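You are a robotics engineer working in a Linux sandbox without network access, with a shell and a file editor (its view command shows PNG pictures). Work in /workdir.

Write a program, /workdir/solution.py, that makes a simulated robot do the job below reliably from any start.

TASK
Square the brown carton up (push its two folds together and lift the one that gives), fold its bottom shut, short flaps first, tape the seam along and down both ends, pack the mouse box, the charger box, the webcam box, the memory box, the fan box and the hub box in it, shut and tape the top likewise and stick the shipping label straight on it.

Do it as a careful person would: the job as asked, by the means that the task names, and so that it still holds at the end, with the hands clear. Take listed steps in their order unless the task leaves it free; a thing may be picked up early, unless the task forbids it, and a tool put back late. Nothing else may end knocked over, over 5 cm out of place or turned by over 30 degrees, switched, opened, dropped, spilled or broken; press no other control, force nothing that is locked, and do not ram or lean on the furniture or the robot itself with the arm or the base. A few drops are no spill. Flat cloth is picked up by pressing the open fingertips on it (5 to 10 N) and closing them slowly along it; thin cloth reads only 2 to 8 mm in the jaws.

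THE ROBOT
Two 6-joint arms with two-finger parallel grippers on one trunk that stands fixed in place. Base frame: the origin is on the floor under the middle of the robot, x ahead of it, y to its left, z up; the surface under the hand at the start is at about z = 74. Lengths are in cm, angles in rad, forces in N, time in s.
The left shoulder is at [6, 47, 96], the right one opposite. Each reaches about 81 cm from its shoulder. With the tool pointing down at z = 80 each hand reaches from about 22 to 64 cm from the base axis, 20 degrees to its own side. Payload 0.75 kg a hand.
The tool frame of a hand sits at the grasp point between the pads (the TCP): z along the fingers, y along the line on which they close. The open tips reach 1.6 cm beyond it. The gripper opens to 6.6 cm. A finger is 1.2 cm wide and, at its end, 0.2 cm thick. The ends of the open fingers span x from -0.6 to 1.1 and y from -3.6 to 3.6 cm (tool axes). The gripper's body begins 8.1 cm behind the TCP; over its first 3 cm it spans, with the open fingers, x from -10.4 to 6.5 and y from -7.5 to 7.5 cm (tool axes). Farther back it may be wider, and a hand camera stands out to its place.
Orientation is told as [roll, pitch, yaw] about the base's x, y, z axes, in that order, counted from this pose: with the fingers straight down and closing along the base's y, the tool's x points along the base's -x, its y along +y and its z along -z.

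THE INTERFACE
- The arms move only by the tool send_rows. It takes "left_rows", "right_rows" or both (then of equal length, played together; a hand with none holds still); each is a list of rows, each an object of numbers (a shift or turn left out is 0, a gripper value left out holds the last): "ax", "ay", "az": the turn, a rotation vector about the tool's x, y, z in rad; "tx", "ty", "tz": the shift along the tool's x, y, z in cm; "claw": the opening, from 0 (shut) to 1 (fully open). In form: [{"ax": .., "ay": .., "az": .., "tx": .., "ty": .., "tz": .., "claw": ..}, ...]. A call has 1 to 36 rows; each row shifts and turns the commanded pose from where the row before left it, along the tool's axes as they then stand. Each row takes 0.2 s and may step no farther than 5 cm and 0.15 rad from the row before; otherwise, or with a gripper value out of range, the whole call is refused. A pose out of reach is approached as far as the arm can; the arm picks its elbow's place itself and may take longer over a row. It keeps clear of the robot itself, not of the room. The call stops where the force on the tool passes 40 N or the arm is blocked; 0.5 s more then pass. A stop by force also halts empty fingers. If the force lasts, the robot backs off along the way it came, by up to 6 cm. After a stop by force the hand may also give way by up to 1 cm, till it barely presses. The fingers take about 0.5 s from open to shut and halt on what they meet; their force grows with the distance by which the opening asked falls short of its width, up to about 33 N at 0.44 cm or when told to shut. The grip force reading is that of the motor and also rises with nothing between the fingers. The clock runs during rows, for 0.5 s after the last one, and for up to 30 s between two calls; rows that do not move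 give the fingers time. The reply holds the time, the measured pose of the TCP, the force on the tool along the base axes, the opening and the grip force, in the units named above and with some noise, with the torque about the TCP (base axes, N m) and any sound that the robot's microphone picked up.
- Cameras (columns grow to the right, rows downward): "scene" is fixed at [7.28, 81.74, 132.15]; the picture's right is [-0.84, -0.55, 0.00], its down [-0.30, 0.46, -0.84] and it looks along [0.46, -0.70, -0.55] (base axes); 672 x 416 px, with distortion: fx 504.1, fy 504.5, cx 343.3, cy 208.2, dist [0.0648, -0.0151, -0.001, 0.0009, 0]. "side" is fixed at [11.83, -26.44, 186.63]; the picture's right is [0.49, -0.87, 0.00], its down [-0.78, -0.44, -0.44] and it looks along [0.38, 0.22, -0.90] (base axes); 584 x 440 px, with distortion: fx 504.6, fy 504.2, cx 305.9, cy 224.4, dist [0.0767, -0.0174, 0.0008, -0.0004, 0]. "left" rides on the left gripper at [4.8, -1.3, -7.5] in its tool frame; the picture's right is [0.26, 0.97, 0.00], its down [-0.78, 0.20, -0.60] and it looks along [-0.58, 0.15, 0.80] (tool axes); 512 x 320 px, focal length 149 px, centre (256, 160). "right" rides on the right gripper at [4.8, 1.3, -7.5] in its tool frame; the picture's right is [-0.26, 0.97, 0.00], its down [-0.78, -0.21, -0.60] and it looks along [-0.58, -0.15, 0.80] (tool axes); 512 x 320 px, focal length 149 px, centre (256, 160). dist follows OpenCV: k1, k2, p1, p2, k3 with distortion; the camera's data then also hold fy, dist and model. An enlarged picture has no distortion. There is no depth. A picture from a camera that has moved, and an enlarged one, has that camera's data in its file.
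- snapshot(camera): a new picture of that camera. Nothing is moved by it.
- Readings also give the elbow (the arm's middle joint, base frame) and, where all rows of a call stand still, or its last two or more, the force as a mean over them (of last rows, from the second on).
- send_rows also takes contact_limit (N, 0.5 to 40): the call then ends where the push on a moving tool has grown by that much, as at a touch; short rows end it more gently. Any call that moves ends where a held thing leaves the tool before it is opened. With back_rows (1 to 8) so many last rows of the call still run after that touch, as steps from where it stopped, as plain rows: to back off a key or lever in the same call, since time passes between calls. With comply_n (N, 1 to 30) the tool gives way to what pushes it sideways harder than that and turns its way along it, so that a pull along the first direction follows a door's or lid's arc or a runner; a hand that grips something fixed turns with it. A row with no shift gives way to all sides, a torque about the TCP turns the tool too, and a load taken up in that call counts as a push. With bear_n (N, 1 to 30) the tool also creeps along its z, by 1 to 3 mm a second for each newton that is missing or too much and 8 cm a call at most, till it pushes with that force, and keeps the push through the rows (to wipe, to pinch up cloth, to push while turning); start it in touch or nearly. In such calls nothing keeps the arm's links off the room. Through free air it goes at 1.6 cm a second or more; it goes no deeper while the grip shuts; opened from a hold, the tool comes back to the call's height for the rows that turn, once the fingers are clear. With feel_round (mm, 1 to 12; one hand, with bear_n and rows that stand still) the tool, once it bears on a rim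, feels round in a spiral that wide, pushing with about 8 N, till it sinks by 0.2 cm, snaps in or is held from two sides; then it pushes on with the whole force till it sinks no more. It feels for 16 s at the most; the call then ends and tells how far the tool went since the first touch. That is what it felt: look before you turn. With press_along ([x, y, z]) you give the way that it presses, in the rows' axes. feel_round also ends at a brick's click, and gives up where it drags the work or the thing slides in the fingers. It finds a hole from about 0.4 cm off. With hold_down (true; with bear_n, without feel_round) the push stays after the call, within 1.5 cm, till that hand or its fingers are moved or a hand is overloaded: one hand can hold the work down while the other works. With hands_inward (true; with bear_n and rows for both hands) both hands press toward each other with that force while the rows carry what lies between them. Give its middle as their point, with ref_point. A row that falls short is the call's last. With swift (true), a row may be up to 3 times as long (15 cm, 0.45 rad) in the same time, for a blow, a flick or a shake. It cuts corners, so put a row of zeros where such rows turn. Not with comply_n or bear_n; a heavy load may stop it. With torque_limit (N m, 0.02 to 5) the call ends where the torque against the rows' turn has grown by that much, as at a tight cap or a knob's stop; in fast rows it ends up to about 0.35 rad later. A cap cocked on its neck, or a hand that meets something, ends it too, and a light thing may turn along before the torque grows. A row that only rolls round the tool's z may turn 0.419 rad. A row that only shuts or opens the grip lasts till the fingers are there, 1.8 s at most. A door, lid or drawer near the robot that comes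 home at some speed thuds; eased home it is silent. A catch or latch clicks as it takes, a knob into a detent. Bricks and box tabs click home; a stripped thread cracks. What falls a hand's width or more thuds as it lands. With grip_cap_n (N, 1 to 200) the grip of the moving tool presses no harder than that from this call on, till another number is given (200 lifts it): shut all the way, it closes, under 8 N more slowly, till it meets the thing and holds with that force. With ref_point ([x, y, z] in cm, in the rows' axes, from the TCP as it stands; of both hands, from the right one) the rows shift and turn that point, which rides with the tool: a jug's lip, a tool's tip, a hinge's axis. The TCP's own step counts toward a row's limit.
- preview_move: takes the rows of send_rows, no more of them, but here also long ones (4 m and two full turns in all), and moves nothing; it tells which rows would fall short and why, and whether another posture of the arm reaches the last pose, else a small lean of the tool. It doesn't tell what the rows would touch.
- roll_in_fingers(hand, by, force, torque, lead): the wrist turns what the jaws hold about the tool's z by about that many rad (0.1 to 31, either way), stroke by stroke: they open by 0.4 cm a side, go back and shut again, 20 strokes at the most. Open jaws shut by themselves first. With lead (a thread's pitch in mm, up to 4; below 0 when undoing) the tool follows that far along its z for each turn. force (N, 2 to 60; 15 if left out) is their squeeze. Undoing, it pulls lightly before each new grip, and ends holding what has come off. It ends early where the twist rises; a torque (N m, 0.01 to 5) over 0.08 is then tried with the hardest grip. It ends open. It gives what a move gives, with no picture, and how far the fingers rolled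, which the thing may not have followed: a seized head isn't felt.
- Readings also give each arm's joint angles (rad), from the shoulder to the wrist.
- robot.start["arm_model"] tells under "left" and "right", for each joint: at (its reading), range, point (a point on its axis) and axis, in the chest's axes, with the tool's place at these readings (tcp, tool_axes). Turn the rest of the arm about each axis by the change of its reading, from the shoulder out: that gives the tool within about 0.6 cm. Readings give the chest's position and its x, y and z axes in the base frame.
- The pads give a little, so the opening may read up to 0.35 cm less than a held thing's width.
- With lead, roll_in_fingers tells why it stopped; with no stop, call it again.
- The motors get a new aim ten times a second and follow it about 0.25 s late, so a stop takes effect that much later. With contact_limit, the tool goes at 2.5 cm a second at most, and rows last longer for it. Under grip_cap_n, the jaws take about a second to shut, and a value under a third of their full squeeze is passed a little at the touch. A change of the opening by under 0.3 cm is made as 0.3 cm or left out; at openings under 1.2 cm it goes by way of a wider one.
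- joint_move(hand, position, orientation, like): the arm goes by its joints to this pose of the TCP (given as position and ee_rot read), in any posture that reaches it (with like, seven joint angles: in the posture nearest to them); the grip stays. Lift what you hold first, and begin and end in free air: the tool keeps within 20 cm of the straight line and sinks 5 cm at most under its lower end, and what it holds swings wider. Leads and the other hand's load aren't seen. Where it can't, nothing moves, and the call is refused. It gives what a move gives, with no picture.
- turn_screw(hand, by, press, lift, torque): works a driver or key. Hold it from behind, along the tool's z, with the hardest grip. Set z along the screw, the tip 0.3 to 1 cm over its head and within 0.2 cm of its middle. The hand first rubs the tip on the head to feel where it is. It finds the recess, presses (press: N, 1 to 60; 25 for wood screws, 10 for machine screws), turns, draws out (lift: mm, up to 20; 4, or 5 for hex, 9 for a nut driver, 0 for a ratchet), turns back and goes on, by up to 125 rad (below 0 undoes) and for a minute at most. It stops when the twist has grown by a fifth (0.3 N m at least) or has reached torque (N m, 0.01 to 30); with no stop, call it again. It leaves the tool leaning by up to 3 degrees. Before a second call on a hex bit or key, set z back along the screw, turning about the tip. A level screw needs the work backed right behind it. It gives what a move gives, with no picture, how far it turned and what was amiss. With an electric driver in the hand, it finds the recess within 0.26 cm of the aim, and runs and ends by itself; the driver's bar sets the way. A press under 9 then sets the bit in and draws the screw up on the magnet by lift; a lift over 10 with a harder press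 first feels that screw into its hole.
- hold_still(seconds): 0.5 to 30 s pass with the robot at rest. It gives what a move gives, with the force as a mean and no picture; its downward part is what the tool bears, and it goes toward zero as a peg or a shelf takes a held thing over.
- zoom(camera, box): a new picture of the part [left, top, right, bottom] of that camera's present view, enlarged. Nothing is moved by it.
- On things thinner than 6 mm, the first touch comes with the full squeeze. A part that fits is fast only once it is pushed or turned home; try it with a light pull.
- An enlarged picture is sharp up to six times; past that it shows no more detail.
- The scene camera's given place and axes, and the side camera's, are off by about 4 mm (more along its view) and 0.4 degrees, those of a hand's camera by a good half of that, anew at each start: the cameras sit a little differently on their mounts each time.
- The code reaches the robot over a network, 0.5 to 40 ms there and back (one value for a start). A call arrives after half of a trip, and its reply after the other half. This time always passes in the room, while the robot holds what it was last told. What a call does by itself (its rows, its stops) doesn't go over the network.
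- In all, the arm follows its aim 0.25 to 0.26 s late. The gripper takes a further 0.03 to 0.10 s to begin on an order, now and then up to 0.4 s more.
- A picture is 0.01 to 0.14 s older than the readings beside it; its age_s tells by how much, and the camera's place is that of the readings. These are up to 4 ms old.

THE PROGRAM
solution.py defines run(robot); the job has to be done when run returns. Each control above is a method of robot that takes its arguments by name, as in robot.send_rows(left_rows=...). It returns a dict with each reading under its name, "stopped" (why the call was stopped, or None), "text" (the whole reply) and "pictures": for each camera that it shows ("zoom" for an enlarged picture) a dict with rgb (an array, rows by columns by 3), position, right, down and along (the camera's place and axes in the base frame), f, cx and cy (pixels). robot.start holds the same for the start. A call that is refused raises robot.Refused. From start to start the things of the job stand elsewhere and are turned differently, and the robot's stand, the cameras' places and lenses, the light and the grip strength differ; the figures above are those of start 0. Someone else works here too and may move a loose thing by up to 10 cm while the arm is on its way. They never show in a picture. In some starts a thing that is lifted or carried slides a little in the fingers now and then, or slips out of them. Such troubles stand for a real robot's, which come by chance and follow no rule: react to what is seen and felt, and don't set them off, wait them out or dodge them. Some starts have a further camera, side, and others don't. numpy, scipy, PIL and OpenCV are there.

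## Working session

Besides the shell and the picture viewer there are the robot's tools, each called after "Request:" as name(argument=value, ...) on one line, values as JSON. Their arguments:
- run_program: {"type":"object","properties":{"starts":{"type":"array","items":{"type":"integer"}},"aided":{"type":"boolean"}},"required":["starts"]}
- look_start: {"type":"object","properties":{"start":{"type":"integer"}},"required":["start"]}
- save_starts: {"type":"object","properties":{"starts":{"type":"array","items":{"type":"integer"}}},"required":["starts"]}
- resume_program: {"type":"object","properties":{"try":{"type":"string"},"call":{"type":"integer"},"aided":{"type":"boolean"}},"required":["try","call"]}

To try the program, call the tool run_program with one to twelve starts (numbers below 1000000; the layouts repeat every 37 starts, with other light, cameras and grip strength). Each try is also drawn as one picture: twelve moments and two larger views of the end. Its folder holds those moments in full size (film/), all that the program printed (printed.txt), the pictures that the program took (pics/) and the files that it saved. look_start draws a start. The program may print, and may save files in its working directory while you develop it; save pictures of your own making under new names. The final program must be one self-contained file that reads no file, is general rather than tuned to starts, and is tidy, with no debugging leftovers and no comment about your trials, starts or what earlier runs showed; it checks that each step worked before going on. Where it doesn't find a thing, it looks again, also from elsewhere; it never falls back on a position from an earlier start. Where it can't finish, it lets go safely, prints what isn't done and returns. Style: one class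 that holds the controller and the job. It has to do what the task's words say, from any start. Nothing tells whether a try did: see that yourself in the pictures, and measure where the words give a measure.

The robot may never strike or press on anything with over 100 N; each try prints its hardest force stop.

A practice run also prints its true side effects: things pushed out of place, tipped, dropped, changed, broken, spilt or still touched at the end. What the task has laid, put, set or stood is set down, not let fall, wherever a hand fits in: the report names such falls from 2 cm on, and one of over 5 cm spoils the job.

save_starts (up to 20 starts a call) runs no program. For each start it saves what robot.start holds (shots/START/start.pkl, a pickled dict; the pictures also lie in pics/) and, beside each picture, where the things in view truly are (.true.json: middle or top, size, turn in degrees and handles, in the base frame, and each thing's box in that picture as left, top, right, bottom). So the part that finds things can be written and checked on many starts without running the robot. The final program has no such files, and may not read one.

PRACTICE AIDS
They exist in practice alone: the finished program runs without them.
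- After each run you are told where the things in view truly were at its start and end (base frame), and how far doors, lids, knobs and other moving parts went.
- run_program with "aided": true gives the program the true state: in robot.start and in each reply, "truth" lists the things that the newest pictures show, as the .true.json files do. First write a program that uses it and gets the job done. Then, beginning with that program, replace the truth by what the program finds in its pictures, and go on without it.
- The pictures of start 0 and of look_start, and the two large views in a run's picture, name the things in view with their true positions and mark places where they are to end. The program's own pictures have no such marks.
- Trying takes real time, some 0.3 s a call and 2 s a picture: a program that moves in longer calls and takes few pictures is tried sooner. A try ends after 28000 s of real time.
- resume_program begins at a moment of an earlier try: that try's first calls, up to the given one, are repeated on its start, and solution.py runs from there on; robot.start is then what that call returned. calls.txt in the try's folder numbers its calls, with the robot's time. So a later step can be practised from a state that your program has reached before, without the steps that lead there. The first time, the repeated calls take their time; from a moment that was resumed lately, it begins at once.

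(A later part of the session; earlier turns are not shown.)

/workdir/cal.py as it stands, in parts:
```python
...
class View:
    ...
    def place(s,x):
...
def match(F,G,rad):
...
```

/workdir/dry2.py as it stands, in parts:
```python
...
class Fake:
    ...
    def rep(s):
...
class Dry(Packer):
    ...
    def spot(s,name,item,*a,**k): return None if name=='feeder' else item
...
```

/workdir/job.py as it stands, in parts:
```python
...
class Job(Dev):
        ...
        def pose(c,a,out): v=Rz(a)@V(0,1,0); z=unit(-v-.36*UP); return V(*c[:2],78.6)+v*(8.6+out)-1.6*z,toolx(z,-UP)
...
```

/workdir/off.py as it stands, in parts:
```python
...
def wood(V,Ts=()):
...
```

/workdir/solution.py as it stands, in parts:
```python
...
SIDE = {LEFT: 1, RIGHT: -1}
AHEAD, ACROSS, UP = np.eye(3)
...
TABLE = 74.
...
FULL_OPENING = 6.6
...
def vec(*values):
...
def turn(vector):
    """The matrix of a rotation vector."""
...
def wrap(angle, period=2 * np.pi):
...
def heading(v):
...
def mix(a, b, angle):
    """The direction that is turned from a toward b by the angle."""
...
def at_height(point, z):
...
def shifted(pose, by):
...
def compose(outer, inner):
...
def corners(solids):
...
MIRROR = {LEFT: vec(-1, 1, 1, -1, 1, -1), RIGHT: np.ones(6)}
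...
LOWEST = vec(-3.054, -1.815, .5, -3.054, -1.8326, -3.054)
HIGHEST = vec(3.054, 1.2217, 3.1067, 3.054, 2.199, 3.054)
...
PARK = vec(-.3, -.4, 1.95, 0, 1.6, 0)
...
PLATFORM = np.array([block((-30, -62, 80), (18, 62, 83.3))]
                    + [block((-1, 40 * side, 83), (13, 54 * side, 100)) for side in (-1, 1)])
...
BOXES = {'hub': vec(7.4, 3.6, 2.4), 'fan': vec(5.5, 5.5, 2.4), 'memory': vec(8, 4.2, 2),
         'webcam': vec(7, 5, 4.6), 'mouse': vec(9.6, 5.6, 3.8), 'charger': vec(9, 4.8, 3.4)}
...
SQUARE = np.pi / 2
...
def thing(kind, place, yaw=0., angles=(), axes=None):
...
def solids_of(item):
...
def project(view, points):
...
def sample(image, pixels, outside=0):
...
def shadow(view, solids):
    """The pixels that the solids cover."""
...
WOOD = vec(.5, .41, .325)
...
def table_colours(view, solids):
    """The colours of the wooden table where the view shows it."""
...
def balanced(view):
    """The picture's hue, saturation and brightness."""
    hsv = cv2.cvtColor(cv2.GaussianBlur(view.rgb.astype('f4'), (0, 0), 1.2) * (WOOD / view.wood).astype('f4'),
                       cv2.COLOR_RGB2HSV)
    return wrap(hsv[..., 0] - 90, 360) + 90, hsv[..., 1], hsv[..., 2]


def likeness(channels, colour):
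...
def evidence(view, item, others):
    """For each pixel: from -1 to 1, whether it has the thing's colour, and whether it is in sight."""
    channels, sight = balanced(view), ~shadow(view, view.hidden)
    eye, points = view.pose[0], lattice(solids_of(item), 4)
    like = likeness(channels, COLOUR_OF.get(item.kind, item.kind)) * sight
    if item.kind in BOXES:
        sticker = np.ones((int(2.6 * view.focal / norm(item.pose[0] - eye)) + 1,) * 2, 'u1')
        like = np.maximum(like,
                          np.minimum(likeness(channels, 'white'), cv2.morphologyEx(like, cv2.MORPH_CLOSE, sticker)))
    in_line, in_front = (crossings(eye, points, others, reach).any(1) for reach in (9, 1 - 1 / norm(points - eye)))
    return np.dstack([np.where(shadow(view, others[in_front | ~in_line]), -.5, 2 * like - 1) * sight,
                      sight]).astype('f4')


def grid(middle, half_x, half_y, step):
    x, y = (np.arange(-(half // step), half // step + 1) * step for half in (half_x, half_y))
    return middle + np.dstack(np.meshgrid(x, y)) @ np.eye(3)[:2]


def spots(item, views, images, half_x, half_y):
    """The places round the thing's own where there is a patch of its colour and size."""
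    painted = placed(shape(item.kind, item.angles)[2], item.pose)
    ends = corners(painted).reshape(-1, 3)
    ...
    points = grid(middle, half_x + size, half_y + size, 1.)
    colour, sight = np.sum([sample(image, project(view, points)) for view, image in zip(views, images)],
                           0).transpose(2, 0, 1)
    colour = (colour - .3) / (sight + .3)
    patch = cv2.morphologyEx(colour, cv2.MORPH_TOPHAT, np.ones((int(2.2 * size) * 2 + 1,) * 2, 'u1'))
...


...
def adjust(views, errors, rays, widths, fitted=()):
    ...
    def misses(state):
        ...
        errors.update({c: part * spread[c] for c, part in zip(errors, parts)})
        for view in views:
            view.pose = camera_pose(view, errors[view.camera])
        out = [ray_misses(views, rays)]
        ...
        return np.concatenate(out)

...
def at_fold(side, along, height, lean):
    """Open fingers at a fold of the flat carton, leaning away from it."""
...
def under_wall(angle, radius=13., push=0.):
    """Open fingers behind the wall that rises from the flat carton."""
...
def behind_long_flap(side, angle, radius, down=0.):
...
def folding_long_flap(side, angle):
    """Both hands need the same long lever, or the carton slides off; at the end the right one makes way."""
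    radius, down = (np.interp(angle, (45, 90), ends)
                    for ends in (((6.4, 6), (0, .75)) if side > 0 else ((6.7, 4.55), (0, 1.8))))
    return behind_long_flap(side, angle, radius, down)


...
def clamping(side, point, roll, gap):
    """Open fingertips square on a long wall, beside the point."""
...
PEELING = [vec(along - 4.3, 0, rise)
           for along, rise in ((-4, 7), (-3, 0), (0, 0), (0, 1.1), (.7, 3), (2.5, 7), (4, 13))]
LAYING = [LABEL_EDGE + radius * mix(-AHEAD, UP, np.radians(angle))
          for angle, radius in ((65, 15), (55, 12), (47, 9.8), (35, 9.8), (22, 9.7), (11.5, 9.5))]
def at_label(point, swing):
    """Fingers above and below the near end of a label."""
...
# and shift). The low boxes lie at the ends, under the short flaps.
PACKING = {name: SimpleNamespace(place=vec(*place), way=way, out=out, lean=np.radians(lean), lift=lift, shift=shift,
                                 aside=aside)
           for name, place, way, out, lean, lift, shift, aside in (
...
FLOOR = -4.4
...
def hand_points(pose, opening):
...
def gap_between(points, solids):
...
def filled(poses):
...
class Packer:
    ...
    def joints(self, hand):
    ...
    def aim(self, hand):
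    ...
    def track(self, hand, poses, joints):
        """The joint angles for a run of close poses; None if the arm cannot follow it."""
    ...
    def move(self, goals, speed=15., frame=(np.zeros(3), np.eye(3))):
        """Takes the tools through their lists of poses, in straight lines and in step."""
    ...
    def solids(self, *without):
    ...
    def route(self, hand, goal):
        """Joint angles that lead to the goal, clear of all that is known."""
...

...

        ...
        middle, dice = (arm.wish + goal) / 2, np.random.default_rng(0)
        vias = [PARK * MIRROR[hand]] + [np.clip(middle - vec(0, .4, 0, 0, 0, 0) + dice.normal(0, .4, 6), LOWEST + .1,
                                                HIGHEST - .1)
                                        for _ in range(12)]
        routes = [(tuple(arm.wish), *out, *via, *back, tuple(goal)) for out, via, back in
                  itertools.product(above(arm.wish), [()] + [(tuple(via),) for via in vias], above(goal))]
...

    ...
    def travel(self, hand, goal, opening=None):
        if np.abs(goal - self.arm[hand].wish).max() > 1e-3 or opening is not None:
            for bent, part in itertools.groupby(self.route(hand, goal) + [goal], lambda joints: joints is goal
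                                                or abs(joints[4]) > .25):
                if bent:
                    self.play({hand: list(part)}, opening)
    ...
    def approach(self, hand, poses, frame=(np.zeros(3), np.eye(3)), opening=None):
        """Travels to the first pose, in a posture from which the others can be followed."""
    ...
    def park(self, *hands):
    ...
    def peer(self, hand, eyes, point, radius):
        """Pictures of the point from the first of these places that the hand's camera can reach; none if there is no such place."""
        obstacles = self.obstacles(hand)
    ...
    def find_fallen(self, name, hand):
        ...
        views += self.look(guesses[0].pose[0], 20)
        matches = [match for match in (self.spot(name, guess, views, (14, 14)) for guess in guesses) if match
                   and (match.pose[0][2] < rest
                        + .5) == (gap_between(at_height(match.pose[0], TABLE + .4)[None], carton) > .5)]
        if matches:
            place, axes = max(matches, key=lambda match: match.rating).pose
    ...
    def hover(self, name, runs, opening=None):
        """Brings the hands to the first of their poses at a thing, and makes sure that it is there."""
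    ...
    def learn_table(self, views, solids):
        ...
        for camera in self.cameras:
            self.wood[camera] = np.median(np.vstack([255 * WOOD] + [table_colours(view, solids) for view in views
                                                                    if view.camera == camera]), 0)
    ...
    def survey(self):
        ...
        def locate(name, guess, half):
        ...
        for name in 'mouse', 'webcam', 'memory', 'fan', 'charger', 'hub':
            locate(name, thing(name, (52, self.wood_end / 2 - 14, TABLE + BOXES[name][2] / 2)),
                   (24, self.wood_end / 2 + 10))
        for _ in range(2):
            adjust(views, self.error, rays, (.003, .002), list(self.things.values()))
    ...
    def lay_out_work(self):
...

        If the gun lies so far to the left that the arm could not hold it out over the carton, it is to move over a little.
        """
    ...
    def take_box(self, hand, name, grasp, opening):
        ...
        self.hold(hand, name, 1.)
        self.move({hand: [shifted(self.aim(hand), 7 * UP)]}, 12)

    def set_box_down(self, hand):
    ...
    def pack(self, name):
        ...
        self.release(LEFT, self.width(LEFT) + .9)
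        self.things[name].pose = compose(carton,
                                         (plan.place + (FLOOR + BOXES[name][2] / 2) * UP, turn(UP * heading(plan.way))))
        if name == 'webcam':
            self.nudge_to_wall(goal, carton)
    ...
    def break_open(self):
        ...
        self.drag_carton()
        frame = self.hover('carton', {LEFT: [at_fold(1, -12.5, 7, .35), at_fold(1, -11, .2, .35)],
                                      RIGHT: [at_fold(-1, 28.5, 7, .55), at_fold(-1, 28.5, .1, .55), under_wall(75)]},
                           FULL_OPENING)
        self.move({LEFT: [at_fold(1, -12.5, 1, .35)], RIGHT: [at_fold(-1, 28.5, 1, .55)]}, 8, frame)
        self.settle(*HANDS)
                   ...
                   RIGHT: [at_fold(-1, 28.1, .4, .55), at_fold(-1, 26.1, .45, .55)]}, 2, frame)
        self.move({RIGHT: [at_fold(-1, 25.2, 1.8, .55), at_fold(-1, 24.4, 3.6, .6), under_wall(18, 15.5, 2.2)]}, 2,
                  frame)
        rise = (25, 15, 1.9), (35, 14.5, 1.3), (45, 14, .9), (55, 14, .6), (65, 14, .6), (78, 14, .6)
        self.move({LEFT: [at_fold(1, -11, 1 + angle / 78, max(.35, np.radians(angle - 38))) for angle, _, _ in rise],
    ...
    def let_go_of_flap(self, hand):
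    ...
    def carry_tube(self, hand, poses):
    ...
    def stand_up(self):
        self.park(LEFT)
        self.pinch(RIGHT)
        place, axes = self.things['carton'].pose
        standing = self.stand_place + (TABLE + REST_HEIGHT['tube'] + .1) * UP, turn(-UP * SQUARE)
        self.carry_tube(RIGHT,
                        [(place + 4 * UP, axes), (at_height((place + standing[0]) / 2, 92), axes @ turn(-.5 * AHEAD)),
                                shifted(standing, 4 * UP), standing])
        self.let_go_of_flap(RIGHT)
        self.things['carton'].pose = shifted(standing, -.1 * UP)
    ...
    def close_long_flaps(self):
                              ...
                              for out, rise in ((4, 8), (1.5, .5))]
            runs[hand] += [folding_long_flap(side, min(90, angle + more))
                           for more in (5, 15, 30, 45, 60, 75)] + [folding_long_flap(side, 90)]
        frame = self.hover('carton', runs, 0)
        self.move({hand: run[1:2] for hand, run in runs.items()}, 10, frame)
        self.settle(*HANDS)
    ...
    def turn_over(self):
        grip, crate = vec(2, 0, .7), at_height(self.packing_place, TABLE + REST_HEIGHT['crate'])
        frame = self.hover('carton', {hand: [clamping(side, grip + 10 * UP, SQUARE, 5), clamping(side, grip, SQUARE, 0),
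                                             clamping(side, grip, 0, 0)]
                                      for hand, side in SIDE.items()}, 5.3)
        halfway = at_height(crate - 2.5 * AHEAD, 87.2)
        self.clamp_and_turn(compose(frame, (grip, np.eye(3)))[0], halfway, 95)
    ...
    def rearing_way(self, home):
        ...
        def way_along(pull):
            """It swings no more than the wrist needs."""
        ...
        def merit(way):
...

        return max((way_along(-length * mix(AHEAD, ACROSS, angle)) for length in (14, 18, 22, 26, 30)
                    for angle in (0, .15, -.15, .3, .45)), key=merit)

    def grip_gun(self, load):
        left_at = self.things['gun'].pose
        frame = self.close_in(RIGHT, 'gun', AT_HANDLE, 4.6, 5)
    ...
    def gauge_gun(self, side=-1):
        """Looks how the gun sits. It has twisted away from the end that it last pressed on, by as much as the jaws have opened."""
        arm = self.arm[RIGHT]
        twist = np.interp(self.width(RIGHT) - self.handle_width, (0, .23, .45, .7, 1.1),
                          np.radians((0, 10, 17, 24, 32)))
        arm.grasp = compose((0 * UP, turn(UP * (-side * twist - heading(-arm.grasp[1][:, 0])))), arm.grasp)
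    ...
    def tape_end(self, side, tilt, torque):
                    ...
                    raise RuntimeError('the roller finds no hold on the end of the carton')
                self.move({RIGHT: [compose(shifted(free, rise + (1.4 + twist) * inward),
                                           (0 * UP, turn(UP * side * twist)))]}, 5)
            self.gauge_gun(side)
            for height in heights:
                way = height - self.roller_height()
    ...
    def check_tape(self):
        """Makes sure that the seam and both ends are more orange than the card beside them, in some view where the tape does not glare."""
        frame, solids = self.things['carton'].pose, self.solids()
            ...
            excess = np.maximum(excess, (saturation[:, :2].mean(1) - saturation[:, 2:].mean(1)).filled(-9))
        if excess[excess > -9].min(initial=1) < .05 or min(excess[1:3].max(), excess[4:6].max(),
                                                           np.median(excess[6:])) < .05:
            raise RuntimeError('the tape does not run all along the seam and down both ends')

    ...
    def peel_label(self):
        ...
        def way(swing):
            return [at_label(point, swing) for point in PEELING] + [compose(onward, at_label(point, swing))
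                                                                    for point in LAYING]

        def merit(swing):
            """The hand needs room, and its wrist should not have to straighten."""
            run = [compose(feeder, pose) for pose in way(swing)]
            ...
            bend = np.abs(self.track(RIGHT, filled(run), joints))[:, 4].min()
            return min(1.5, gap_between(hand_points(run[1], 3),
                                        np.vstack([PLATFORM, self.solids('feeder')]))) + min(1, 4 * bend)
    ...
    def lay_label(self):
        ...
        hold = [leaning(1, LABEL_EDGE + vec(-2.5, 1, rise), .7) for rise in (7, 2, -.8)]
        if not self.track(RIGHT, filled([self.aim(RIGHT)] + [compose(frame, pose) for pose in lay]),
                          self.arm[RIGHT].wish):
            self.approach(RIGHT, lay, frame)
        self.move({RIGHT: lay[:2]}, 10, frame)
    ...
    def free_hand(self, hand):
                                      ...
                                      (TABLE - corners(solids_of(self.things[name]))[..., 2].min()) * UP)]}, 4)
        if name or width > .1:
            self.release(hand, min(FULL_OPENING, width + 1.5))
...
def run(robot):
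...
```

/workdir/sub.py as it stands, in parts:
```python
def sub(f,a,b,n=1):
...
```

```bash
cd /workdir && cat > /tmp/e1.py <<'E'
from sub import *
rep('c',"    hsv = cv2.cvtColor(cv2.GaussianBlur","    return wrap(hsv","""    smooth = cv2.GaussianBlur(view.rgb.astype('f4'), (0, 0), 1.2)
    hsv = cv2.cvtColor(smooth * (WOOD / view.wood).astype('f4'), cv2.COLOR_RGB2HSV)
""")
rep('c',"        like = np.maximum(like,\n","    in_line, in_front","""        enclosed = cv2.morphologyEx(like, cv2.MORPH_CLOSE, sticker)
        like = np.maximum(like, np.minimum(likeness(channels, 'white'), enclosed))
""")
rep('c',"    return np.dstack([np.where(shadow","\n\ndef grid","""    covered = shadow(view, others[in_front | ~in_line])
    return np.dstack([np.where(covered, -.5, 2 * like - 1) * sight, sight]).astype('f4')
""")
rep('c',"    colour, sight = np.sum(","    colour = (colour - .3)","""    samples = [sample(image, project(view, points)) for view, image in zip(views, images)]
    colour, sight = np.sum(samples, 0).transpose(2, 0, 1)
""")
rep('d',"    radius, down = (np.interp(angle","    return behind_long_flap(side, angle, radius, down)","""    radii, downs = ((6.4, 6), (0, .75)) if side > 0 else ((6.7, 4.55), (0, 1.8))
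    radius, down = np.interp(angle, (45, 90), radii), np.interp(angle, (45, 90), downs)
""")
sub('d',"lean=np.radians(lean), lift=lift, shift=shift,\n                                 aside=aside)","lean=np.radians(lean),\n                                 lift=lift, shift=shift, aside=aside)")
rep('e',"        vias = [PARK","        routes = [","""        scattered = middle - vec(0, .4, 0, 0, 0, 0) + dice.normal(0, .4, (12, 6))
        vias = [PARK * MIRROR[hand], *scattered.clip(LOWEST + .1, HIGHEST - .1)]
""")
rep('e',"            for bent, part in itertools","                if bent:","""            path = self.route(hand, goal) + [goal]
            for bent, part in itertools.groupby(path, lambda joints: joints is goal or abs(joints[4]) > .25):
""")
rep('f',"        matches = [match for match in (self.spot(name, guess","        if matches:","""
        def supported(place):
            return (place[2] < rest + .5) == (gap_between(at_height(place, TABLE + .4)[None], carton) > .5)

        matches = [self.spot(name, guess, views, (14, 14)) for guess in guesses]
        matches = [match for match in matches if match and supported(match.pose[0])]
""")
rep('f',"            self.wood[camera] = np.median","        for view in views:\n            view.wood","""            colours = [table_colours(view, solids) for view in views if view.camera == camera]
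            self.wood[camera] = np.median(np.vstack([255 * WOOD] + colours), 0)
""")
rep('f',"            locate(name, thing(name, (52, self.wood_end","        for _ in range(2):","""            guess = thing(name, (52, self.wood_end / 2 - 14, TABLE + BOXES[name][2] / 2))
            locate(name, guess, (24, self.wood_end / 2 + 10))
""")
sub('f',"Pictures of the point from the first of these places that the hand's camera can reach; none if there is no such place.","Pictures of the point from the first of these places that the hand's camera can reach, if there is one.")
sub('g',"If the gun lies so far to the left that the arm could not hold it out over the carton, it is to move over a little.","If the gun lies too far left for the arm to hold it out over the carton, it is to move over a little.")
sub('g','''"""Looks how the gun sits. It has twisted away from the end that it last pressed on, by as much as the jaws have opened."""''','''"""Looks how the gun sits.

        It has twisted away from the end that it last pressed on, by as much as the jaws have opened.
        """''')
sub('g','''"""Makes sure that the seam and both ends are more orange than the card beside them, in some view where the tape does not glare."""''','''"""Makes sure that the seam and both ends are more orange than the card beside them.

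        The tape glares in some views, so the best view of each place counts.
        """''')
rep('g',"        self.things[name].pose = compose(carton,\n","        if name == 'webcam'","""        lying = plan.place + (FLOOR + BOXES[name][2] / 2) * UP, turn(UP * heading(plan.way))
        self.things[name].pose = compose(carton, lying)
""")
rep('g',"        frame = self.hover('carton', {LEFT: [at_fold(1, -12.5, 7","        self.move({LEFT: [at_fold(1, -12.5, 1","""        runs = {LEFT: [at_fold(1, -12.5, 7, .35), at_fold(1, -11, .2, .35)],
                RIGHT: [at_fold(-1, 28.5, 7, .55), at_fold(-1, 28.5, .1, .55), under_wall(75)]}
        frame = self.hover('carton', runs, FULL_OPENING)
""")
rep('g',"        self.move({RIGHT: [at_fold(-1, 25.2","        rise = (25,","""        lift = [at_fold(-1, 25.2, 1.8, .55), at_fold(-1, 24.4, 3.6, .6), under_wall(18, 15.5, 2.2)]
        self.move({RIGHT: lift}, 2, frame)
""")
rep('g',"        self.carry_tube(RIGHT,\n","        self.let_go_of_flap(RIGHT)","""        halfway = at_height((place + standing[0]) / 2, 92), axes @ turn(-.5 * AHEAD)
        self.carry_tube(RIGHT, [(place + 4 * UP, axes), halfway, shifted(standing, 4 * UP), standing])
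""")
rep('g',"            runs[hand] += [folding_long_flap(side, min(90","        frame = self.hover('carton', runs, 0)\n        self.move({hand: run[1:2] for hand, run in runs.items()}, 10","""            runs[hand] += [folding_long_flap(side, min(90, angle + more)) for more in (5, 15, 30, 45, 60, 75)]
            runs[hand].append(folding_long_flap(side, 90))
""")
rep('g',"        frame = self.hover('carton', {hand: [clamping(side, grip + 10","        halfway = at_height(crate","""        steps = (grip + 10 * UP, SQUARE, 5), (grip, SQUARE, 0), (grip, 0, 0)
        runs = {hand: [clamping(side, *step) for step in steps] for hand, side in SIDE.items()}
        frame = self.hover('carton', runs, 5.3)
""")
rep('g',"        return max((way_along(","\n    def grip_gun","""        pulls = itertools.product((14, 18, 22, 26, 30), (0, .15, -.15, .3, .45))
        return max((way_along(-length * mix(AHEAD, ACROSS, angle)) for length, angle in pulls), key=merit)
""")
rep('g',"                self.move({RIGHT: [compose(shifted(free, rise + (1.4","            self.gauge_gun(side)\n            for height","""                pressed = shifted(free, rise + (1.4 + twist) * inward)
                self.move({RIGHT: [compose(pressed, (0 * UP, turn(UP * side * twist)))]}, 5)
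""")
rep('g',"        if excess[excess > -9]","            raise RuntimeError('the tape does not run","""        far_end, near_end, seam = excess[1:3].max(), excess[4:6].max(), np.median(excess[6:])
        if min(excess[excess > -9].min(initial=1), far_end, near_end, seam) < .05:
""")
rep('g',"            return [at_label(point, swing) for point in PEELING]","\n        def merit(swing)","""            laying = [compose(onward, at_label(point, swing)) for point in LAYING]
            return [at_label(point, swing) for point in PEELING] + laying
""")
rep('g',"            return min(1.5, gap_between(hand_points(run[1], 3)","\n        self.park(LEFT)\n        self.swing","""            room = gap_between(hand_points(run[1], 3), np.vstack([PLATFORM, self.solids('feeder')]))
            return min(1.5, room) + min(1, 4 * bend)
""")
rep('g',"        if not self.track(RIGHT, filled([self.aim(RIGHT)] + [compose(frame, pose) for pose in lay])","            self.approach(RIGHT, lay, frame)","""        direct = filled([self.aim(RIGHT)] + [compose(frame, pose) for pose in lay])
        if not self.track(RIGHT, direct, self.arm[RIGHT].wish):
""")
rep('g',"            self.move({hand: [shifted(self.aim(hand),\n","        if name or width > .1","""            lowest = corners(solids_of(self.things[name]))[..., 2].min()
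            self.move({hand: [shifted(self.aim(hand), (TABLE - lowest) * UP)]}, 4)
""")
E
python3 /tmp/e1.py && ./px wrapl && ./build final && awk 'length>120' solution.py | wc -l && python3 dry2.py 3 14 && ./build noside=1 keep=1
```

```text
0
3 ok y0 12 calls 437 rows 3152 15s 
14 ok y0 10 calls 439 rows 3118 16s 
```

Request:
run_program(starts=[111,112,113,114,115,116,117,118], aided=true)

```text
start 111: the program ran to its end; ended at 1382 s after 817 calls; force stops 0; side effects: none; picture: runs/096_start111/film.png
truly, at the start (base frame, cm): brown carton middle [39.1, 2.5, 74.2], turned -73.0 degrees; mouse box middle [54.9, 21.6, 75.9], turned -101.0 degrees; brown carton inside top [34.8, 1.2, 82.3], turned -73.0 degrees; charger box middle [32.4, 23.2, 75.7], turned 78.0 degrees; webcam box middle [65.2, -10.1, 76.3], turned -109.0 degrees; memory box middle [42.1, 21.8, 75.0], turned -161.0 degrees; fan box middle [36.3, 41.9, 75.2], turned 177.0 degrees; hub box middle [66.7, 40.3, 75.2], turned -7.0 degrees; shipping label middle [47.1, -50.6, 81.5], turned -83.0 degrees; brown carton front bottom flap middle [30.4, -0.2, 74.2], turned to 0.0 degrees (shut 90.0, open 0.0); brown carton back bottom flap middle [35.1, -15.5, 75.1], turned to 0.0 degrees (shut 90.0, open 0.0); brown carton left bottom flap middle [29.9, 2.8, 74.8], turned to 0.0 degrees (shut 90.0, open 0.0); brown carton back wall middle [43.8, -12.8, 75.1], turned to 178.0 degrees (shut 90.0, open 0.0); brown carton left wall middle [38.2, 5.3, 74.8], turned to 2.0 degrees (shut 90.0, open 0.0); brown carton right bottom flap middle [36.3, -18.3, 74.5], turned to -0.0 degrees (shut 90.0, open 0.0); brown carton right wall middle [44.7, -15.7, 74.5], turned to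 2.0 degrees (shut 90.0, open 0.0)
truly, at the end (base frame, cm): brown carton middle [39.3, 21.8, 79.2], turned 168.0 degrees; mouse box middle [40.2, 26.9, 76.2], turned -11.0 degrees; brown carton inside top [41.0, 29.8, 74.8], turned 168.0 degrees; charger box middle [40.2, 27.1, 79.8], turned 169.0 degrees; webcam box middle [41.7, 34.8, 77.0], turned 80.0 degrees; memory box middle [34.1, 29.4, 75.7], turned -9.0 degrees; fan box middle [46.9, 24.4, 75.9], turned -10.0 degrees; hub box middle [46.8, 31.9, 75.9], turned 165.0 degrees; shipping label middle [47.1, -50.6, 81.5], turned -83.0 degrees; brown carton right top flap middle [34.0, 31.3, 83.9], turned to 89.8 degrees (shut 90.0, open 0.0); brown carton back top flap middle [41.7, 33.9, 84.3], turned to 89.8 degrees (shut 90.0, open 0.0); brown carton back wall middle [42.6, 37.8, 79.3], turned to 90.6 degrees (shut 90.0, open 0.0); brown carton right wall middle [30.0, 32.1, 79.3], turned to 89.4 degrees (shut 90.0, open 0.0); label feeder middle [49.6, -50.3, 77.7], turned -83.0 degrees; brown carton front top flap middle [40.2, 25.8, 84.3], turned to 90.1 degrees (shut 90.0, open 0.0); brown carton left top flap middle [47.9, 28.3, 83.9], turned to 89.8 degrees (shut 90.0, open 0.0)
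truly, parts that move: brown carton front bottom flap turns from 90 (shut) to 0 (open) degrees: 0 at the start, -0.8 to 90.3 on the way, 89.9 at the end; brown carton back bottom flap turns from 90 (shut) to 0 (open) degrees: 0 at the start, -2.6 to 90.3 on the way, 89.9 at the end; brown carton left bottom flap turns from 90 (shut) to 0 (open) degrees: 0 at the start, 0 to 141.9 on the way, 89.7 at the end; brown carton back wall turns from 90 (shut) to 0 (open) degrees: 178 at the start, 45 to 178 on the way, 90.6 at the end; brown carton left wall turns from 90 (shut) to 0 (open) degrees: 2 at the start, 2 to 97.2 on the way, 89.4 at the end; brown carton right bottom flap turns from 90 (shut) to 0 (open) degrees: -0 at the start, -0 to 141.2 on the way, 89.7 at the end; brown carton right wall turns from 90 (shut) to 0 (open) degrees: 2 at the start, 2 to 135 on the way, 89.4 at the end; brown carton left top flap turns from 90 (shut) to 0 (open) degrees: 0 at the start, 0 to 144.8 on the way, 89.8 at the end
Trouble: the long flaps do not shut
Trouble: a pose is out of reach
Trouble: a pose is out of reach
Trouble: a pose is out of reach
Not done: shut and tape the top; peel the label off; lay it on the carton; press it down; take the hands away

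start 112: the program ran to its end; ended at 1333 s after 756 calls; force stops 0; side effects: none; picture: runs/096_start112/film.png
truly, at the start (base frame, cm): brown carton middle [38.3, 0.1, 74.2], turned -60.0 degrees; mouse box middle [47.7, 19.9, 75.9], turned -99.0 degrees; brown carton inside top [34.4, -2.1, 82.3], turned -60.0 degrees; charger box middle [48.5, 30.9, 75.7], turned -175.0 degrees; webcam box middle [62.9, 34.0, 76.3], turned 23.0 degrees; memory box middle [32.7, 25.1, 75.0], turned -41.0 degrees; fan box middle [37.7, 43.3, 75.2], turned -104.0 degrees; hub box middle [58.2, 22.9, 75.2], turned 21.0 degrees; shipping label middle [49.6, -48.4, 81.5], turned -85.0 degrees; brown carton left bottom flap middle [29.2, -1.6, 74.8], turned to 0.0 degrees (shut 90.0, open 0.0); brown carton left top flap middle [44.4, 7.1, 74.8], turned to 0.0 degrees (shut 90.0, open 0.0); brown carton front bottom flap middle [30.3, -4.4, 74.2], turned to 0.0 degrees (shut 90.0, open 0.0); brown carton left wall middle [36.8, 2.8, 74.8], turned to 2.0 degrees (shut 90.0, open 0.0); brown carton front top flap middle [46.2, 4.7, 74.2], turned to 0.0 degrees (shut 90.0, open 0.0); brown carton back bottom flap middle [38.2, -18.3, 75.1], turned to 0.0 degrees (shut 90.0, open 0.0); brown carton back wall middle [46.2, -13.8, 75.1], turned to 178.0 degrees (shut 90.0, open 0.0)
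truly, at the end (base frame, cm): brown carton middle [37.8, -14.0, 79.2], turned 180.0 degrees; mouse box middle [37.6, -8.8, 76.2], turned 1.0 degrees; brown carton inside top [37.9, -5.8, 74.8], turned 180.0 degrees; charger box middle [37.7, -8.3, 79.8], turned 1.0 degrees; webcam box middle [38.0, -0.7, 77.0], turned 91.0 degrees; memory box middle [31.4, -7.4, 75.7], turned 0.0 degrees; fan box middle [44.7, -9.6, 75.9], turned -90.0 degrees; hub box middle [43.9, -2.5, 75.9], turned 177.0 degrees; shipping label middle [37.8, -9.7, 84.5], turned -88.0 degrees; label feeder middle [52.2, -48.2, 77.7], turned -85.0 degrees
truly, parts that move: brown carton left bottom flap turns from 90 (shut) to 0 (open) degrees: 0 at the start, 0 to 142.3 on the way, 89.7 at the end; brown carton left top flap turns from 90 (shut) to 0 (open) degrees: 0 at the start, 0 to 144.9 on the way, 89.9 at the end; brown carton front bottom flap turns from 90 (shut) to 0 (open) degrees: 0 at the start, -0.5 to 90.3 on the way, 90 at the end; brown carton left wall turns from 90 (shut) to 0 (open) degrees: 2 at the start, 2 to 94 on the way, 89 at the end; brown carton front top flap turns from 90 (shut) to 0 (open) degrees: 0 at the start, -153.4 to 90.3 on the way, 90 at the end; brown carton back bottom flap turns from 90 (shut) to 0 (open) degrees: 0 at the start, -2.5 to 90.3 on the way, 90 at the end; brown carton back wall turns from 90 (shut) to 0 (open) degrees: 178 at the start, 45 to 178 on the way, 91 at the end; brown carton right bottom flap turns from 90 (shut) to 0 (open) degrees: -0 at the start, -0 to 141.5 on the way, 89.7 at the end
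Trouble: the long flaps do not shut
Trouble: the long flaps do not shut

start 113: the program ran to its end; ended at 1172 s after 695 calls; force stops 0; side effects: none; picture: runs/096_start113/film.png
truly, at the start (base frame, cm): brown carton middle [42.0, 12.6, 74.2], turned -89.0 degrees; mouse box middle [36.4, 30.5, 75.9], turned -1.0 degrees; brown carton inside top [37.5, 12.5, 82.3], turned -89.0 degrees; charger box middle [41.8, 40.4, 75.7], turned -80.0 degrees; webcam box middle [49.4, 29.5, 76.3], turned -32.0 degrees; memory box middle [69.6, 39.2, 75.0], turned 28.0 degrees; fan box middle [56.1, 42.7, 75.2], turned -35.0 degrees; hub box middle [61.8, 15.4, 75.2], turned 8.0 degrees; shipping label middle [57.3, -41.5, 81.5], turned -74.0 degrees; brown carton back bottom flap middle [33.1, -3.5, 75.1], turned to 0.0 degrees (shut 90.0, open 0.0); brown carton back wall middle [42.2, -3.4, 75.1], turned to 178.0 degrees (shut 90.0, open 0.0); brown carton front bottom flap middle [32.8, 12.5, 74.2], turned to 0.0 degrees (shut 90.0, open 0.0); brown carton left bottom flap middle [33.2, 15.5, 74.8], turned to 0.0 degrees (shut 90.0, open 0.0); brown carton left wall middle [41.9, 15.6, 74.8], turned to 2.0 degrees (shut 90.0, open 0.0); brown carton back top flap middle [51.4, -3.2, 75.1], turned to 0.0 degrees (shut 90.0, open 0.0); brown carton front top flap middle [51.1, 12.7, 74.2], turned to 0.0 degrees (shut 90.0, open 0.0)
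truly, at the end (base frame, cm): brown carton middle [37.2, -12.6, 79.2], turned 178.0 degrees; mouse box middle [37.4, -7.6, 76.2], turned 178.0 degrees; brown carton inside top [37.5, -4.4, 74.8], turned 178.0 degrees; charger box middle [37.2, -7.0, 79.8], turned -2.0 degrees; webcam box middle [37.9, 0.5, 77.0], turned 89.0 degrees; memory box middle [30.7, -5.7, 75.7], turned -2.0 degrees; fan box middle [44.2, -8.8, 75.9], turned -1.0 degrees; hub box middle [43.2, -0.9, 75.9], turned 0.0 degrees; shipping label middle [37.8, -7.7, 84.5], turned -88.0 degrees; label feeder middle [59.8, -40.8, 77.7], turned -74.0 degrees
truly, parts that move: brown carton back bottom flap turns from 90 (shut) to 0 (open) degrees: 0 at the start, -3.2 to 90.1 on the way, 90 at the end; brown carton back wall turns from 90 (shut) to 0 (open) degrees: 178 at the start, 45 to 178 on the way, 90.4 at the end; brown carton front bottom flap turns from 90 (shut) to 0 (open) degrees: 0 at the start, -0.7 to 90.3 on the way, 90 at the end; brown carton left bottom flap turns from 90 (shut) to 0 (open) degrees: 0 at the start, 0 to 142.6 on the way, 89.7 at the end; brown carton left wall turns from 90 (shut) to 0 (open) degrees: 2 at the start, 2 to 96.7 on the way, 89.7 at the end; brown carton back top flap turns from 90 (shut) to 0 (open) degrees: 0 at the start, -154.2 to 90.2 on the way, 90 at the end; brown carton front top flap turns from 90 (shut) to 0 (open) degrees: 0 at the start, -149.5 to 90.3 on the way, 90.2 at the end; brown carton left top flap turns from 90 (shut) to 0 (open) degrees: 0 at the start, 0 to 145.8 on the way, 89.9 at the end

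start 114: the program ran to its end; ended at 1050 s after 562 calls; force stops 0; side effects: none; picture: runs/096_start114/film.png
truly, at the start (base frame, cm): brown carton middle [42.5, 5.9, 74.2], turned -77.0 degrees; mouse box middle [42.3, 24.4, 75.9], turned 79.0 degrees; brown carton inside top [38.2, 4.9, 82.3], turned -77.0 degrees; charger box middle [55.9, 46.9, 75.7], turned 85.0 degrees; webcam box middle [59.0, 33.5, 76.3], turned 60.0 degrees; memory box middle [46.5, 37.8, 75.0], turned -180.0 degrees; fan box middle [57.6, 20.2, 75.2], turned -49.0 degrees; hub box middle [35.9, 35.6, 75.2], turned -171.0 degrees; shipping label middle [61.4, -43.8, 81.5], turned -104.0 degrees; brown carton back bottom flap middle [37.2, -11.8, 75.1], turned to 0.0 degrees (shut 90.0, open 0.0); brown carton front bottom flap middle [33.6, 3.8, 74.2], turned to 0.0 degrees (shut 90.0, open 0.0); brown carton left bottom flap middle [33.3, 6.9, 74.8], turned to 0.0 degrees (shut 90.0, open 0.0); brown carton back wall middle [46.1, -9.7, 75.1], turned to 178.0 degrees (shut 90.0, open 0.0); brown carton left wall middle [41.9, 8.8, 74.8], turned to 2.0 degrees (shut 90.0, open 0.0); brown carton back top flap middle [55.0, -7.7, 75.1], turned to 0.0 degrees (shut 90.0, open 0.0); brown carton left top flap middle [50.4, 10.8, 74.8], turned to 0.0 degrees (shut 90.0, open 0.0)
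truly, at the end (base frame, cm): brown carton middle [37.6, -7.7, 87.1], turned -7.0 degrees; mouse box middle [40.3, 57.0, 75.9], turned -150.0 degrees; brown carton inside top [38.5, 0.4, 91.6], turned -7.0 degrees; charger box middle [55.9, 46.9, 75.7], turned 85.0 degrees; webcam box middle [50.7, 58.4, 76.3], turned 151.0 degrees; memory box middle [46.5, 37.8, 75.0], turned -180.0 degrees; fan box middle [58.2, 55.6, 75.2], turned -30.0 degrees; hub box middle [35.9, 35.6, 75.2], turned -171.0 degrees; shipping label middle [61.4, -43.8, 81.5], turned -104.0 degrees
truly, parts that move: brown carton back bottom flap turns from 90 (shut) to 0 (open) degrees: 0 at the start, -2.9 to 90.3 on the way, 90.2 at the end; brown carton front bottom flap turns from 90 (shut) to 0 (open) degrees: 0 at the start, -1.7 to 90.3 on the way, 90.3 at the end; brown carton left bottom flap turns from 90 (shut) to 0 (open) degrees: 0 at the start, 0 to 140.8 on the way, 90 at the end; brown carton back wall turns from 90 (shut) to 0 (open) degrees: 178 at the start, 45 to 178 on the way, 90.9 at the end; brown carton left wall turns from 90 (shut) to 0 (open) degrees: 2 at the start, 2 to 97.8 on the way, 89.1 at the end; brown carton back top flap turns from 90 (shut) to 0 (open) degrees: 0 at the start, -2.6 to 7.5 on the way, 5.1 at the end; brown carton left top flap turns from 90 (shut) to 0 (open) degrees: 0 at the start, 0 to 0 on the way, 0 at the end; brown carton front top flap turns from 90 (shut) to 0 (open) degrees: 0 at the start, -14.4 to 7.2 on the way, -1.3 at the end
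Trouble: the gun is not to be seen
Trouble: the long flaps do not shut
Trouble: the gun is not to be seen
Trouble: the gun is not to be seen
Not done: shut and tape the bottom; turn the carton over; spread its long flaps; pack the hub box; pack the fan box; pack the memory box; pack the webcam box; pack the mouse box; pack the charger box; fold the short top flaps; push the carton to the tape gun; shut and tape the top; peel the label off; lay it on the carton; press it down; take the hands away

start 115: the program ran to its end; ended at 1180 s after 711 calls; force stops 0; side effects: none; picture: runs/096_start115/film.png
truly, at the start (base frame, cm): mouse box middle [33.2, 18.3, 75.9], turned -71.0 degrees; brown carton inside top [40.0, 1.3, 82.3], turned -91.0 degrees; charger box middle [42.4, 34.0, 75.7], turned -69.0 degrees; webcam box middle [63.4, 16.1, 76.3], turned -46.0 degrees; memory box middle [45.3, 21.3, 75.0], turned 156.0 degrees; fan box middle [65.4, -11.1, 75.2], turned 79.0 degrees; hub box middle [55.2, 27.7, 75.2], turned -3.0 degrees; shipping label middle [64.2, -56.7, 81.5], turned -97.0 degrees; brown carton left bottom flap middle [35.8, 4.4, 74.8], turned to 0.0 degrees (shut 90.0, open 0.0); brown carton front bottom flap middle [35.3, 1.4, 74.2], turned to 0.0 degrees (shut 90.0, open 0.0); brown carton left wall middle [44.5, 4.3, 74.8], turned to 2.0 degrees (shut 90.0, open 0.0); brown carton back bottom flap middle [35.2, -14.6, 75.1], turned to 0.0 degrees (shut 90.0, open 0.0); brown carton right bottom flap middle [35.5, -17.6, 74.5], turned to -0.0 degrees (shut 90.0, open 0.0); brown carton left top flap middle [53.3, 4.2, 74.8], turned to 0.0 degrees (shut 90.0, open 0.0); brown carton back wall middle [44.3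, -14.7, 75.1], turned to 178.0 degrees (shut 90.0, open 0.0); brown carton right wall middle [44.3, -17.8, 74.5], turned to 2.0 degrees (shut 90.0, open 0.0)
truly, at the end (base frame, cm): brown carton middle [37.6, -14.0, 79.2], turned 178.0 degrees; mouse box middle [37.5, -9.1, 76.2], turned -2.0 degrees; brown carton inside top [37.9, -5.9, 74.8], turned 178.0 degrees; charger box middle [37.7, -8.9, 79.8], turned -2.0 degrees; webcam box middle [38.1, -0.8, 77.0], turned 88.0 degrees; memory box middle [31.3, -7.5, 75.7], turned 176.0 degrees; fan box middle [44.7, -10.5, 75.9], turned 86.0 degrees; hub box middle [43.5, -2.6, 75.9], turned -5.0 degrees; shipping label middle [38.0, -9.5, 84.5], turned -93.0 degrees; red tape gun middle [42.9, -42.4, 76.9], turned -2.0 degrees
truly, parts that move: brown carton left bottom flap turns from 90 (shut) to 0 (open) degrees: 0 at the start, 0 to 143.2 on the way, 89.7 at the end; brown carton front bottom flap turns from 90 (shut) to 0 (open) degrees: 0 at the start, -0.2 to 90.3 on the way, 90 at the end; brown carton left wall turns from 90 (shut) to 0 (open) degrees: 2 at the start, 2 to 100 on the way, 89.8 at the end; brown carton back bottom flap turns from 90 (shut) to 0 (open) degrees: 0 at the start, -2.4 to 90.3 on the way, 90 at the end; brown carton right bottom flap turns from 90 (shut) to 0 (open) degrees: -0 at the start, -0 to 140.6 on the way, 89.7 at the end; brown carton left top flap turns from 90 (shut) to 0 (open) degrees: 0 at the start, 0 to 145.4 on the way, 89.9 at the end; brown carton back wall turns from 90 (shut) to 0 (open) degrees: 178 at the start, 45 to 178 on the way, 90.2 at the end; brown carton right wall turns from 90 (shut) to 0 (open) degrees: 2 at the start, 2 to 135 on the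 way, 89.8 at the end

start 116: the program ran to its end; ended at 1298 s after 761 calls; force stops 0; side effects: none; picture: runs/096_start116/film.png
truly, at the start (base frame, cm): brown carton middle [41.7, -3.6, 74.2], turned -82.0 degrees; mouse box middle [34.0, 18.5, 75.9], turned 46.0 degrees; brown carton inside top [37.3, -4.2, 82.3], turned -82.0 degrees; charger box middle [35.3, 33.2, 75.7], turned -143.0 degrees; webcam box middle [60.9, 9.8, 76.3], turned 8.0 degrees; memory box middle [54.3, 34.9, 75.0], turned -154.0 degrees; fan box middle [51.9, 13.5, 75.2], turned -48.0 degrees; hub box middle [69.4, 30.0, 75.2], turned 24.0 degrees; shipping label middle [48.9, -55.9, 81.5], turned -86.0 degrees; brown carton back bottom flap middle [34.9, -20.7, 75.1], turned to 0.0 degrees (shut 90.0, open 0.0); brown carton front bottom flap middle [32.7, -4.9, 74.2], turned to 0.0 degrees (shut 90.0, open 0.0); brown carton right bottom flap middle [35.7, -23.6, 74.5], turned to -0.0 degrees (shut 90.0, open 0.0); brown carton left bottom flap middle [32.6, -1.8, 74.8], turned to 0.0 degrees (shut 90.0, open 0.0); brown carton back wall middle [43.9, -19.4, 75.1], turned to 178.0 degrees (shut 90.0, open 0.0); brown carton right wall middle [44.4, -22.4, 74.5], turned to 2.0 degrees (shut 90.0, open 0.0); brown carton left wall middle [41.3, -0.6, 74.8], turned to 2.0 degrees (shut 90.0, open 0.0)
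truly, at the end (base frame, cm): brown carton middle [37.2, -13.4, 79.2], turned 179.0 degrees; mouse box middle [37.3, -8.3, 76.2], turned 179.0 degrees; brown carton inside top [37.4, -5.3, 74.8], turned 179.0 degrees; charger box middle [37.2, -7.7, 79.8], turned -1.0 degrees; webcam box middle [37.6, -0.3, 77.0], turned -92.0 degrees; memory box middle [31.1, -6.8, 75.7], turned 0.0 degrees; fan box middle [44.0, -9.0, 75.9], turned 178.0 degrees; hub box middle [43.4, -2.2, 75.9], turned -178.0 degrees; shipping label middle [37.8, -9.3, 84.5], turned -89.0 degrees; label feeder middle [51.5, -55.8, 77.7], turned -86.0 degrees; red tape gun middle [50.3, -40.6, 76.9], turned 6.0 degrees
truly, parts that move: brown carton back bottom flap turns from 90 (shut) to 0 (open) degrees: 0 at the start, -2.7 to 90.3 on the way, 90 at the end; brown carton front bottom flap turns from 90 (shut) to 0 (open) degrees: 0 at the start, -0.8 to 90.3 on the way, 90 at the end; brown carton right bottom flap turns from 90 (shut) to 0 (open) degrees: -0 at the start, -0 to 141.3 on the way, 89.7 at the end; brown carton left bottom flap turns from 90 (shut) to 0 (open) degrees: 0 at the start, 0 to 143.2 on the way, 89.7 at the end; brown carton back wall turns from 90 (shut) to 0 (open) degrees: 178 at the start, 45 to 178 on the way, 89.9 at the end; brown carton right wall turns from 90 (shut) to 0 (open) degrees: 2 at the start, 2 to 135 on the way, 90.1 at the end; brown carton left wall turns from 90 (shut) to 0 (open) degrees: 2 at the start, 2 to 99.7 on the way, 90.1 at the end; brown carton left top flap turns from 90 (shut) to 0 (open) degrees: 0 at the start, 0 to 143.4 on the way, 89.9 at the end
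Trouble: the arm stopped short (stopped in row 22 (right hand): the held thing left the tool; the commanded pose is now the measured one)
Trouble: the arm stopped short (stopped in row 6 (right hand): the held thing left the tool; the commanded pose is now the measured one)

start 117: the program ran to its end; ended at 1179 s after 681 calls; force stops 0; side effects: none; picture: runs/096_start117/film.png
truly, at the start (base frame, cm): brown carton middle [43.0, 13.0, 74.2], turned -90.0 degrees; mouse box middle [49.8, 50.6, 75.9], turned -77.0 degrees; brown carton inside top [38.5, 13.0, 82.3], turned -90.0 degrees; charger box middle [32.5, 31.7, 75.7], turned 103.0 degrees; webcam box middle [48.8, 29.0, 76.3], turned 131.0 degrees; memory box middle [64.0, 42.2, 75.0], turned 107.0 degrees; fan box middle [36.4, 49.2, 75.2], turned 29.0 degrees; hub box middle [64.3, 8.3, 75.2], turned -172.0 degrees; shipping label middle [53.5, -37.5, 81.5], turned -90.0 degrees; brown carton back bottom flap middle [33.9, -3.0, 75.1], turned to 0.0 degrees (shut 90.0, open 0.0); brown carton back wall middle [43.0, -3.0, 75.1], turned to 178.0 degrees (shut 90.0, open 0.0); brown carton front bottom flap middle [33.9, 13.0, 74.2], turned to 0.0 degrees (shut 90.0, open 0.0); brown carton left bottom flap middle [34.3, 16.0, 74.8], turned to 0.0 degrees (shut 90.0, open 0.0); brown carton left wall middle [43.0, 16.0, 74.8], turned to 2.0 degrees (shut 90.0, open 0.0); brown carton back top flap middle [52.1, -3.0, 75.1], turned to 0.0 degrees (shut 90.0, open 0.0); red tape gun middle [44.9, -22.5, 76.9], turned 0.0 degrees
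truly, at the end (base frame, cm): brown carton middle [37.1, -12.8, 79.2], turned 179.0 degrees; mouse box middle [36.9, -7.8, 76.2], turned -1.0 degrees; brown carton inside top [37.1, -4.6, 74.8], turned 179.0 degrees; charger box middle [37.1, -6.9, 79.8], turned 180.0 degrees; webcam box middle [37.1, 0.4, 77.0], turned -90.0 degrees; memory box middle [30.9, -5.9, 75.7], turned -179.0 degrees; fan box middle [43.8, -8.5, 75.9], turned 92.0 degrees; hub box middle [42.9, -1.1, 75.9], turned -3.0 degrees; shipping label middle [37.1, -8.6, 84.5], turned -90.0 degrees; label feeder middle [56.1, -37.5, 77.7], turned -90.0 degrees
truly, parts that move: brown carton back bottom flap turns from 90 (shut) to 0 (open) degrees: 0 at the start, -2.7 to 90.3 on the way, 90 at the end; brown carton back wall turns from 90 (shut) to 0 (open) degrees: 178 at the start, 45 to 178 on the way, 90.1 at the end; brown carton front bottom flap turns from 90 (shut) to 0 (open) degrees: 0 at the start, -1.3 to 90.3 on the way, 90 at the end; brown carton left bottom flap turns from 90 (shut) to 0 (open) degrees: 0 at the start, 0 to 142.7 on the way, 89.7 at the end; brown carton left wall turns from 90 (shut) to 0 (open) degrees: 2 at the start, 2 to 93.1 on the way, 89.9 at the end; brown carton back top flap turns from 90 (shut) to 0 (open) degrees: 0 at the start, -149.8 to 90.3 on the way, 90.2 at the end; brown carton left top flap turns from 90 (shut) to 0 (open) degrees: 0 at the start, 0 to 145.3 on the way, 89.9 at the end; brown carton front top flap turns from 90 (shut) to 0 (open) degrees: 0 at the start, -152.5 to 90.3 on the way, 90.2 at the end
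Trouble: the arm stopped short (stopped in row 3 (left hand): the held thing left the tool; the commanded pose is now the measured one)

start 118: the program ran to its end; ended at 1284 s after 753 calls; force stops 0; side effects: none; picture: runs/096_start118/film.png
truly, at the start (base frame, cm): brown carton middle [38.3, 10.3, 74.2], turned -70.0 degrees; mouse box middle [47.6, 34.5, 75.9], turned -76.0 degrees; brown carton inside top [34.1, 8.8, 82.3], turned -70.0 degrees; charger box middle [32.4, 45.8, 75.7], turned 35.0 degrees; webcam box middle [61.7, 29.9, 76.3], turned -133.0 degrees; memory box middle [44.0, 44.7, 75.0], turned -122.0 degrees; fan box middle [53.6, 48.5, 75.2], turned -87.0 degrees; hub box middle [60.6, 19.7, 75.2], turned -98.0 degrees; shipping label middle [61.9, -39.9, 81.5], turned -82.0 degrees; brown carton back bottom flap middle [35.1, -7.8, 75.1], turned to 0.0 degrees (shut 90.0, open 0.0); brown carton front bottom flap middle [29.7, 7.3, 74.2], turned to 0.0 degrees (shut 90.0, open 0.0); brown carton left bottom flap middle [29.1, 10.2, 74.8], turned to 0.0 degrees (shut 90.0, open 0.0); brown carton back wall middle [43.7, -4.7, 75.1], turned to 178.0 degrees (shut 90.0, open 0.0); brown carton left wall middle [37.3, 13.2, 74.8], turned to 2.0 degrees (shut 90.0, open 0.0); brown carton back top flap middle [52.3, -1.7, 75.1], turned to 0.0 degrees (shut 90.0, open 0.0); brown carton left top flap middle [45.6, 16.1, 74.8], turned to 0.0 degrees (shut 90.0, open 0.0)
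truly, at the end (base frame, cm): brown carton middle [37.2, -12.1, 79.2], turned 177.0 degrees; mouse box middle [37.3, -7.0, 76.2], turned -3.0 degrees; brown carton inside top [37.5, -3.9, 74.8], turned 177.0 degrees; charger box middle [37.4, -6.6, 79.8], turned 178.0 degrees; webcam box middle [38.0, 0.9, 76.8], turned 88.0 degrees; memory box middle [31.3, -4.9, 75.7], turned -3.0 degrees; fan box middle [44.2, -8.5, 75.9], turned -95.0 degrees; hub box middle [43.6, -1.1, 75.9], turned -5.0 degrees; shipping label middle [37.7, -8.2, 84.5], turned -93.0 degrees; red tape gun middle [41.2, -31.0, 76.9], turned 0.0 degrees
truly, parts that move: brown carton back bottom flap turns from 90 (shut) to 0 (open) degrees: 0 at the start, -2.8 to 90.4 on the way, 90 at the end; brown carton front bottom flap turns from 90 (shut) to 0 (open) degrees: 0 at the start, -1.1 to 90.4 on the way, 90 at the end; brown carton left bottom flap turns from 90 (shut) to 0 (open) degrees: 0 at the start, 0 to 142.3 on the way, 89.7 at the end; brown carton back wall turns from 90 (shut) to 0 (open) degrees: 178 at the start, 45 to 178 on the way, 90.5 at the end; brown carton left wall turns from 90 (shut) to 0 (open) degrees: 2 at the start, 2 to 99.8 on the way, 89.5 at the end; brown carton back top flap turns from 90 (shut) to 0 (open) degrees: 0 at the start, -152.1 to 90.3 on the way, 90.2 at the end; brown carton left top flap turns from 90 (shut) to 0 (open) degrees: 0 at the start, 0 to 146 on the way, 89.9 at the end; brown carton front top flap turns from 90 (shut) to 0 (open) degrees: 0 at the start, -151 to 90.3 on the way, 90.2 at the end
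Trouble: the arm stopped short (stopped in row 3 (left hand): the held thing left the tool; the commanded pose is now the measured one)
Trouble: the tape does not run all along the seam and down both ends
```

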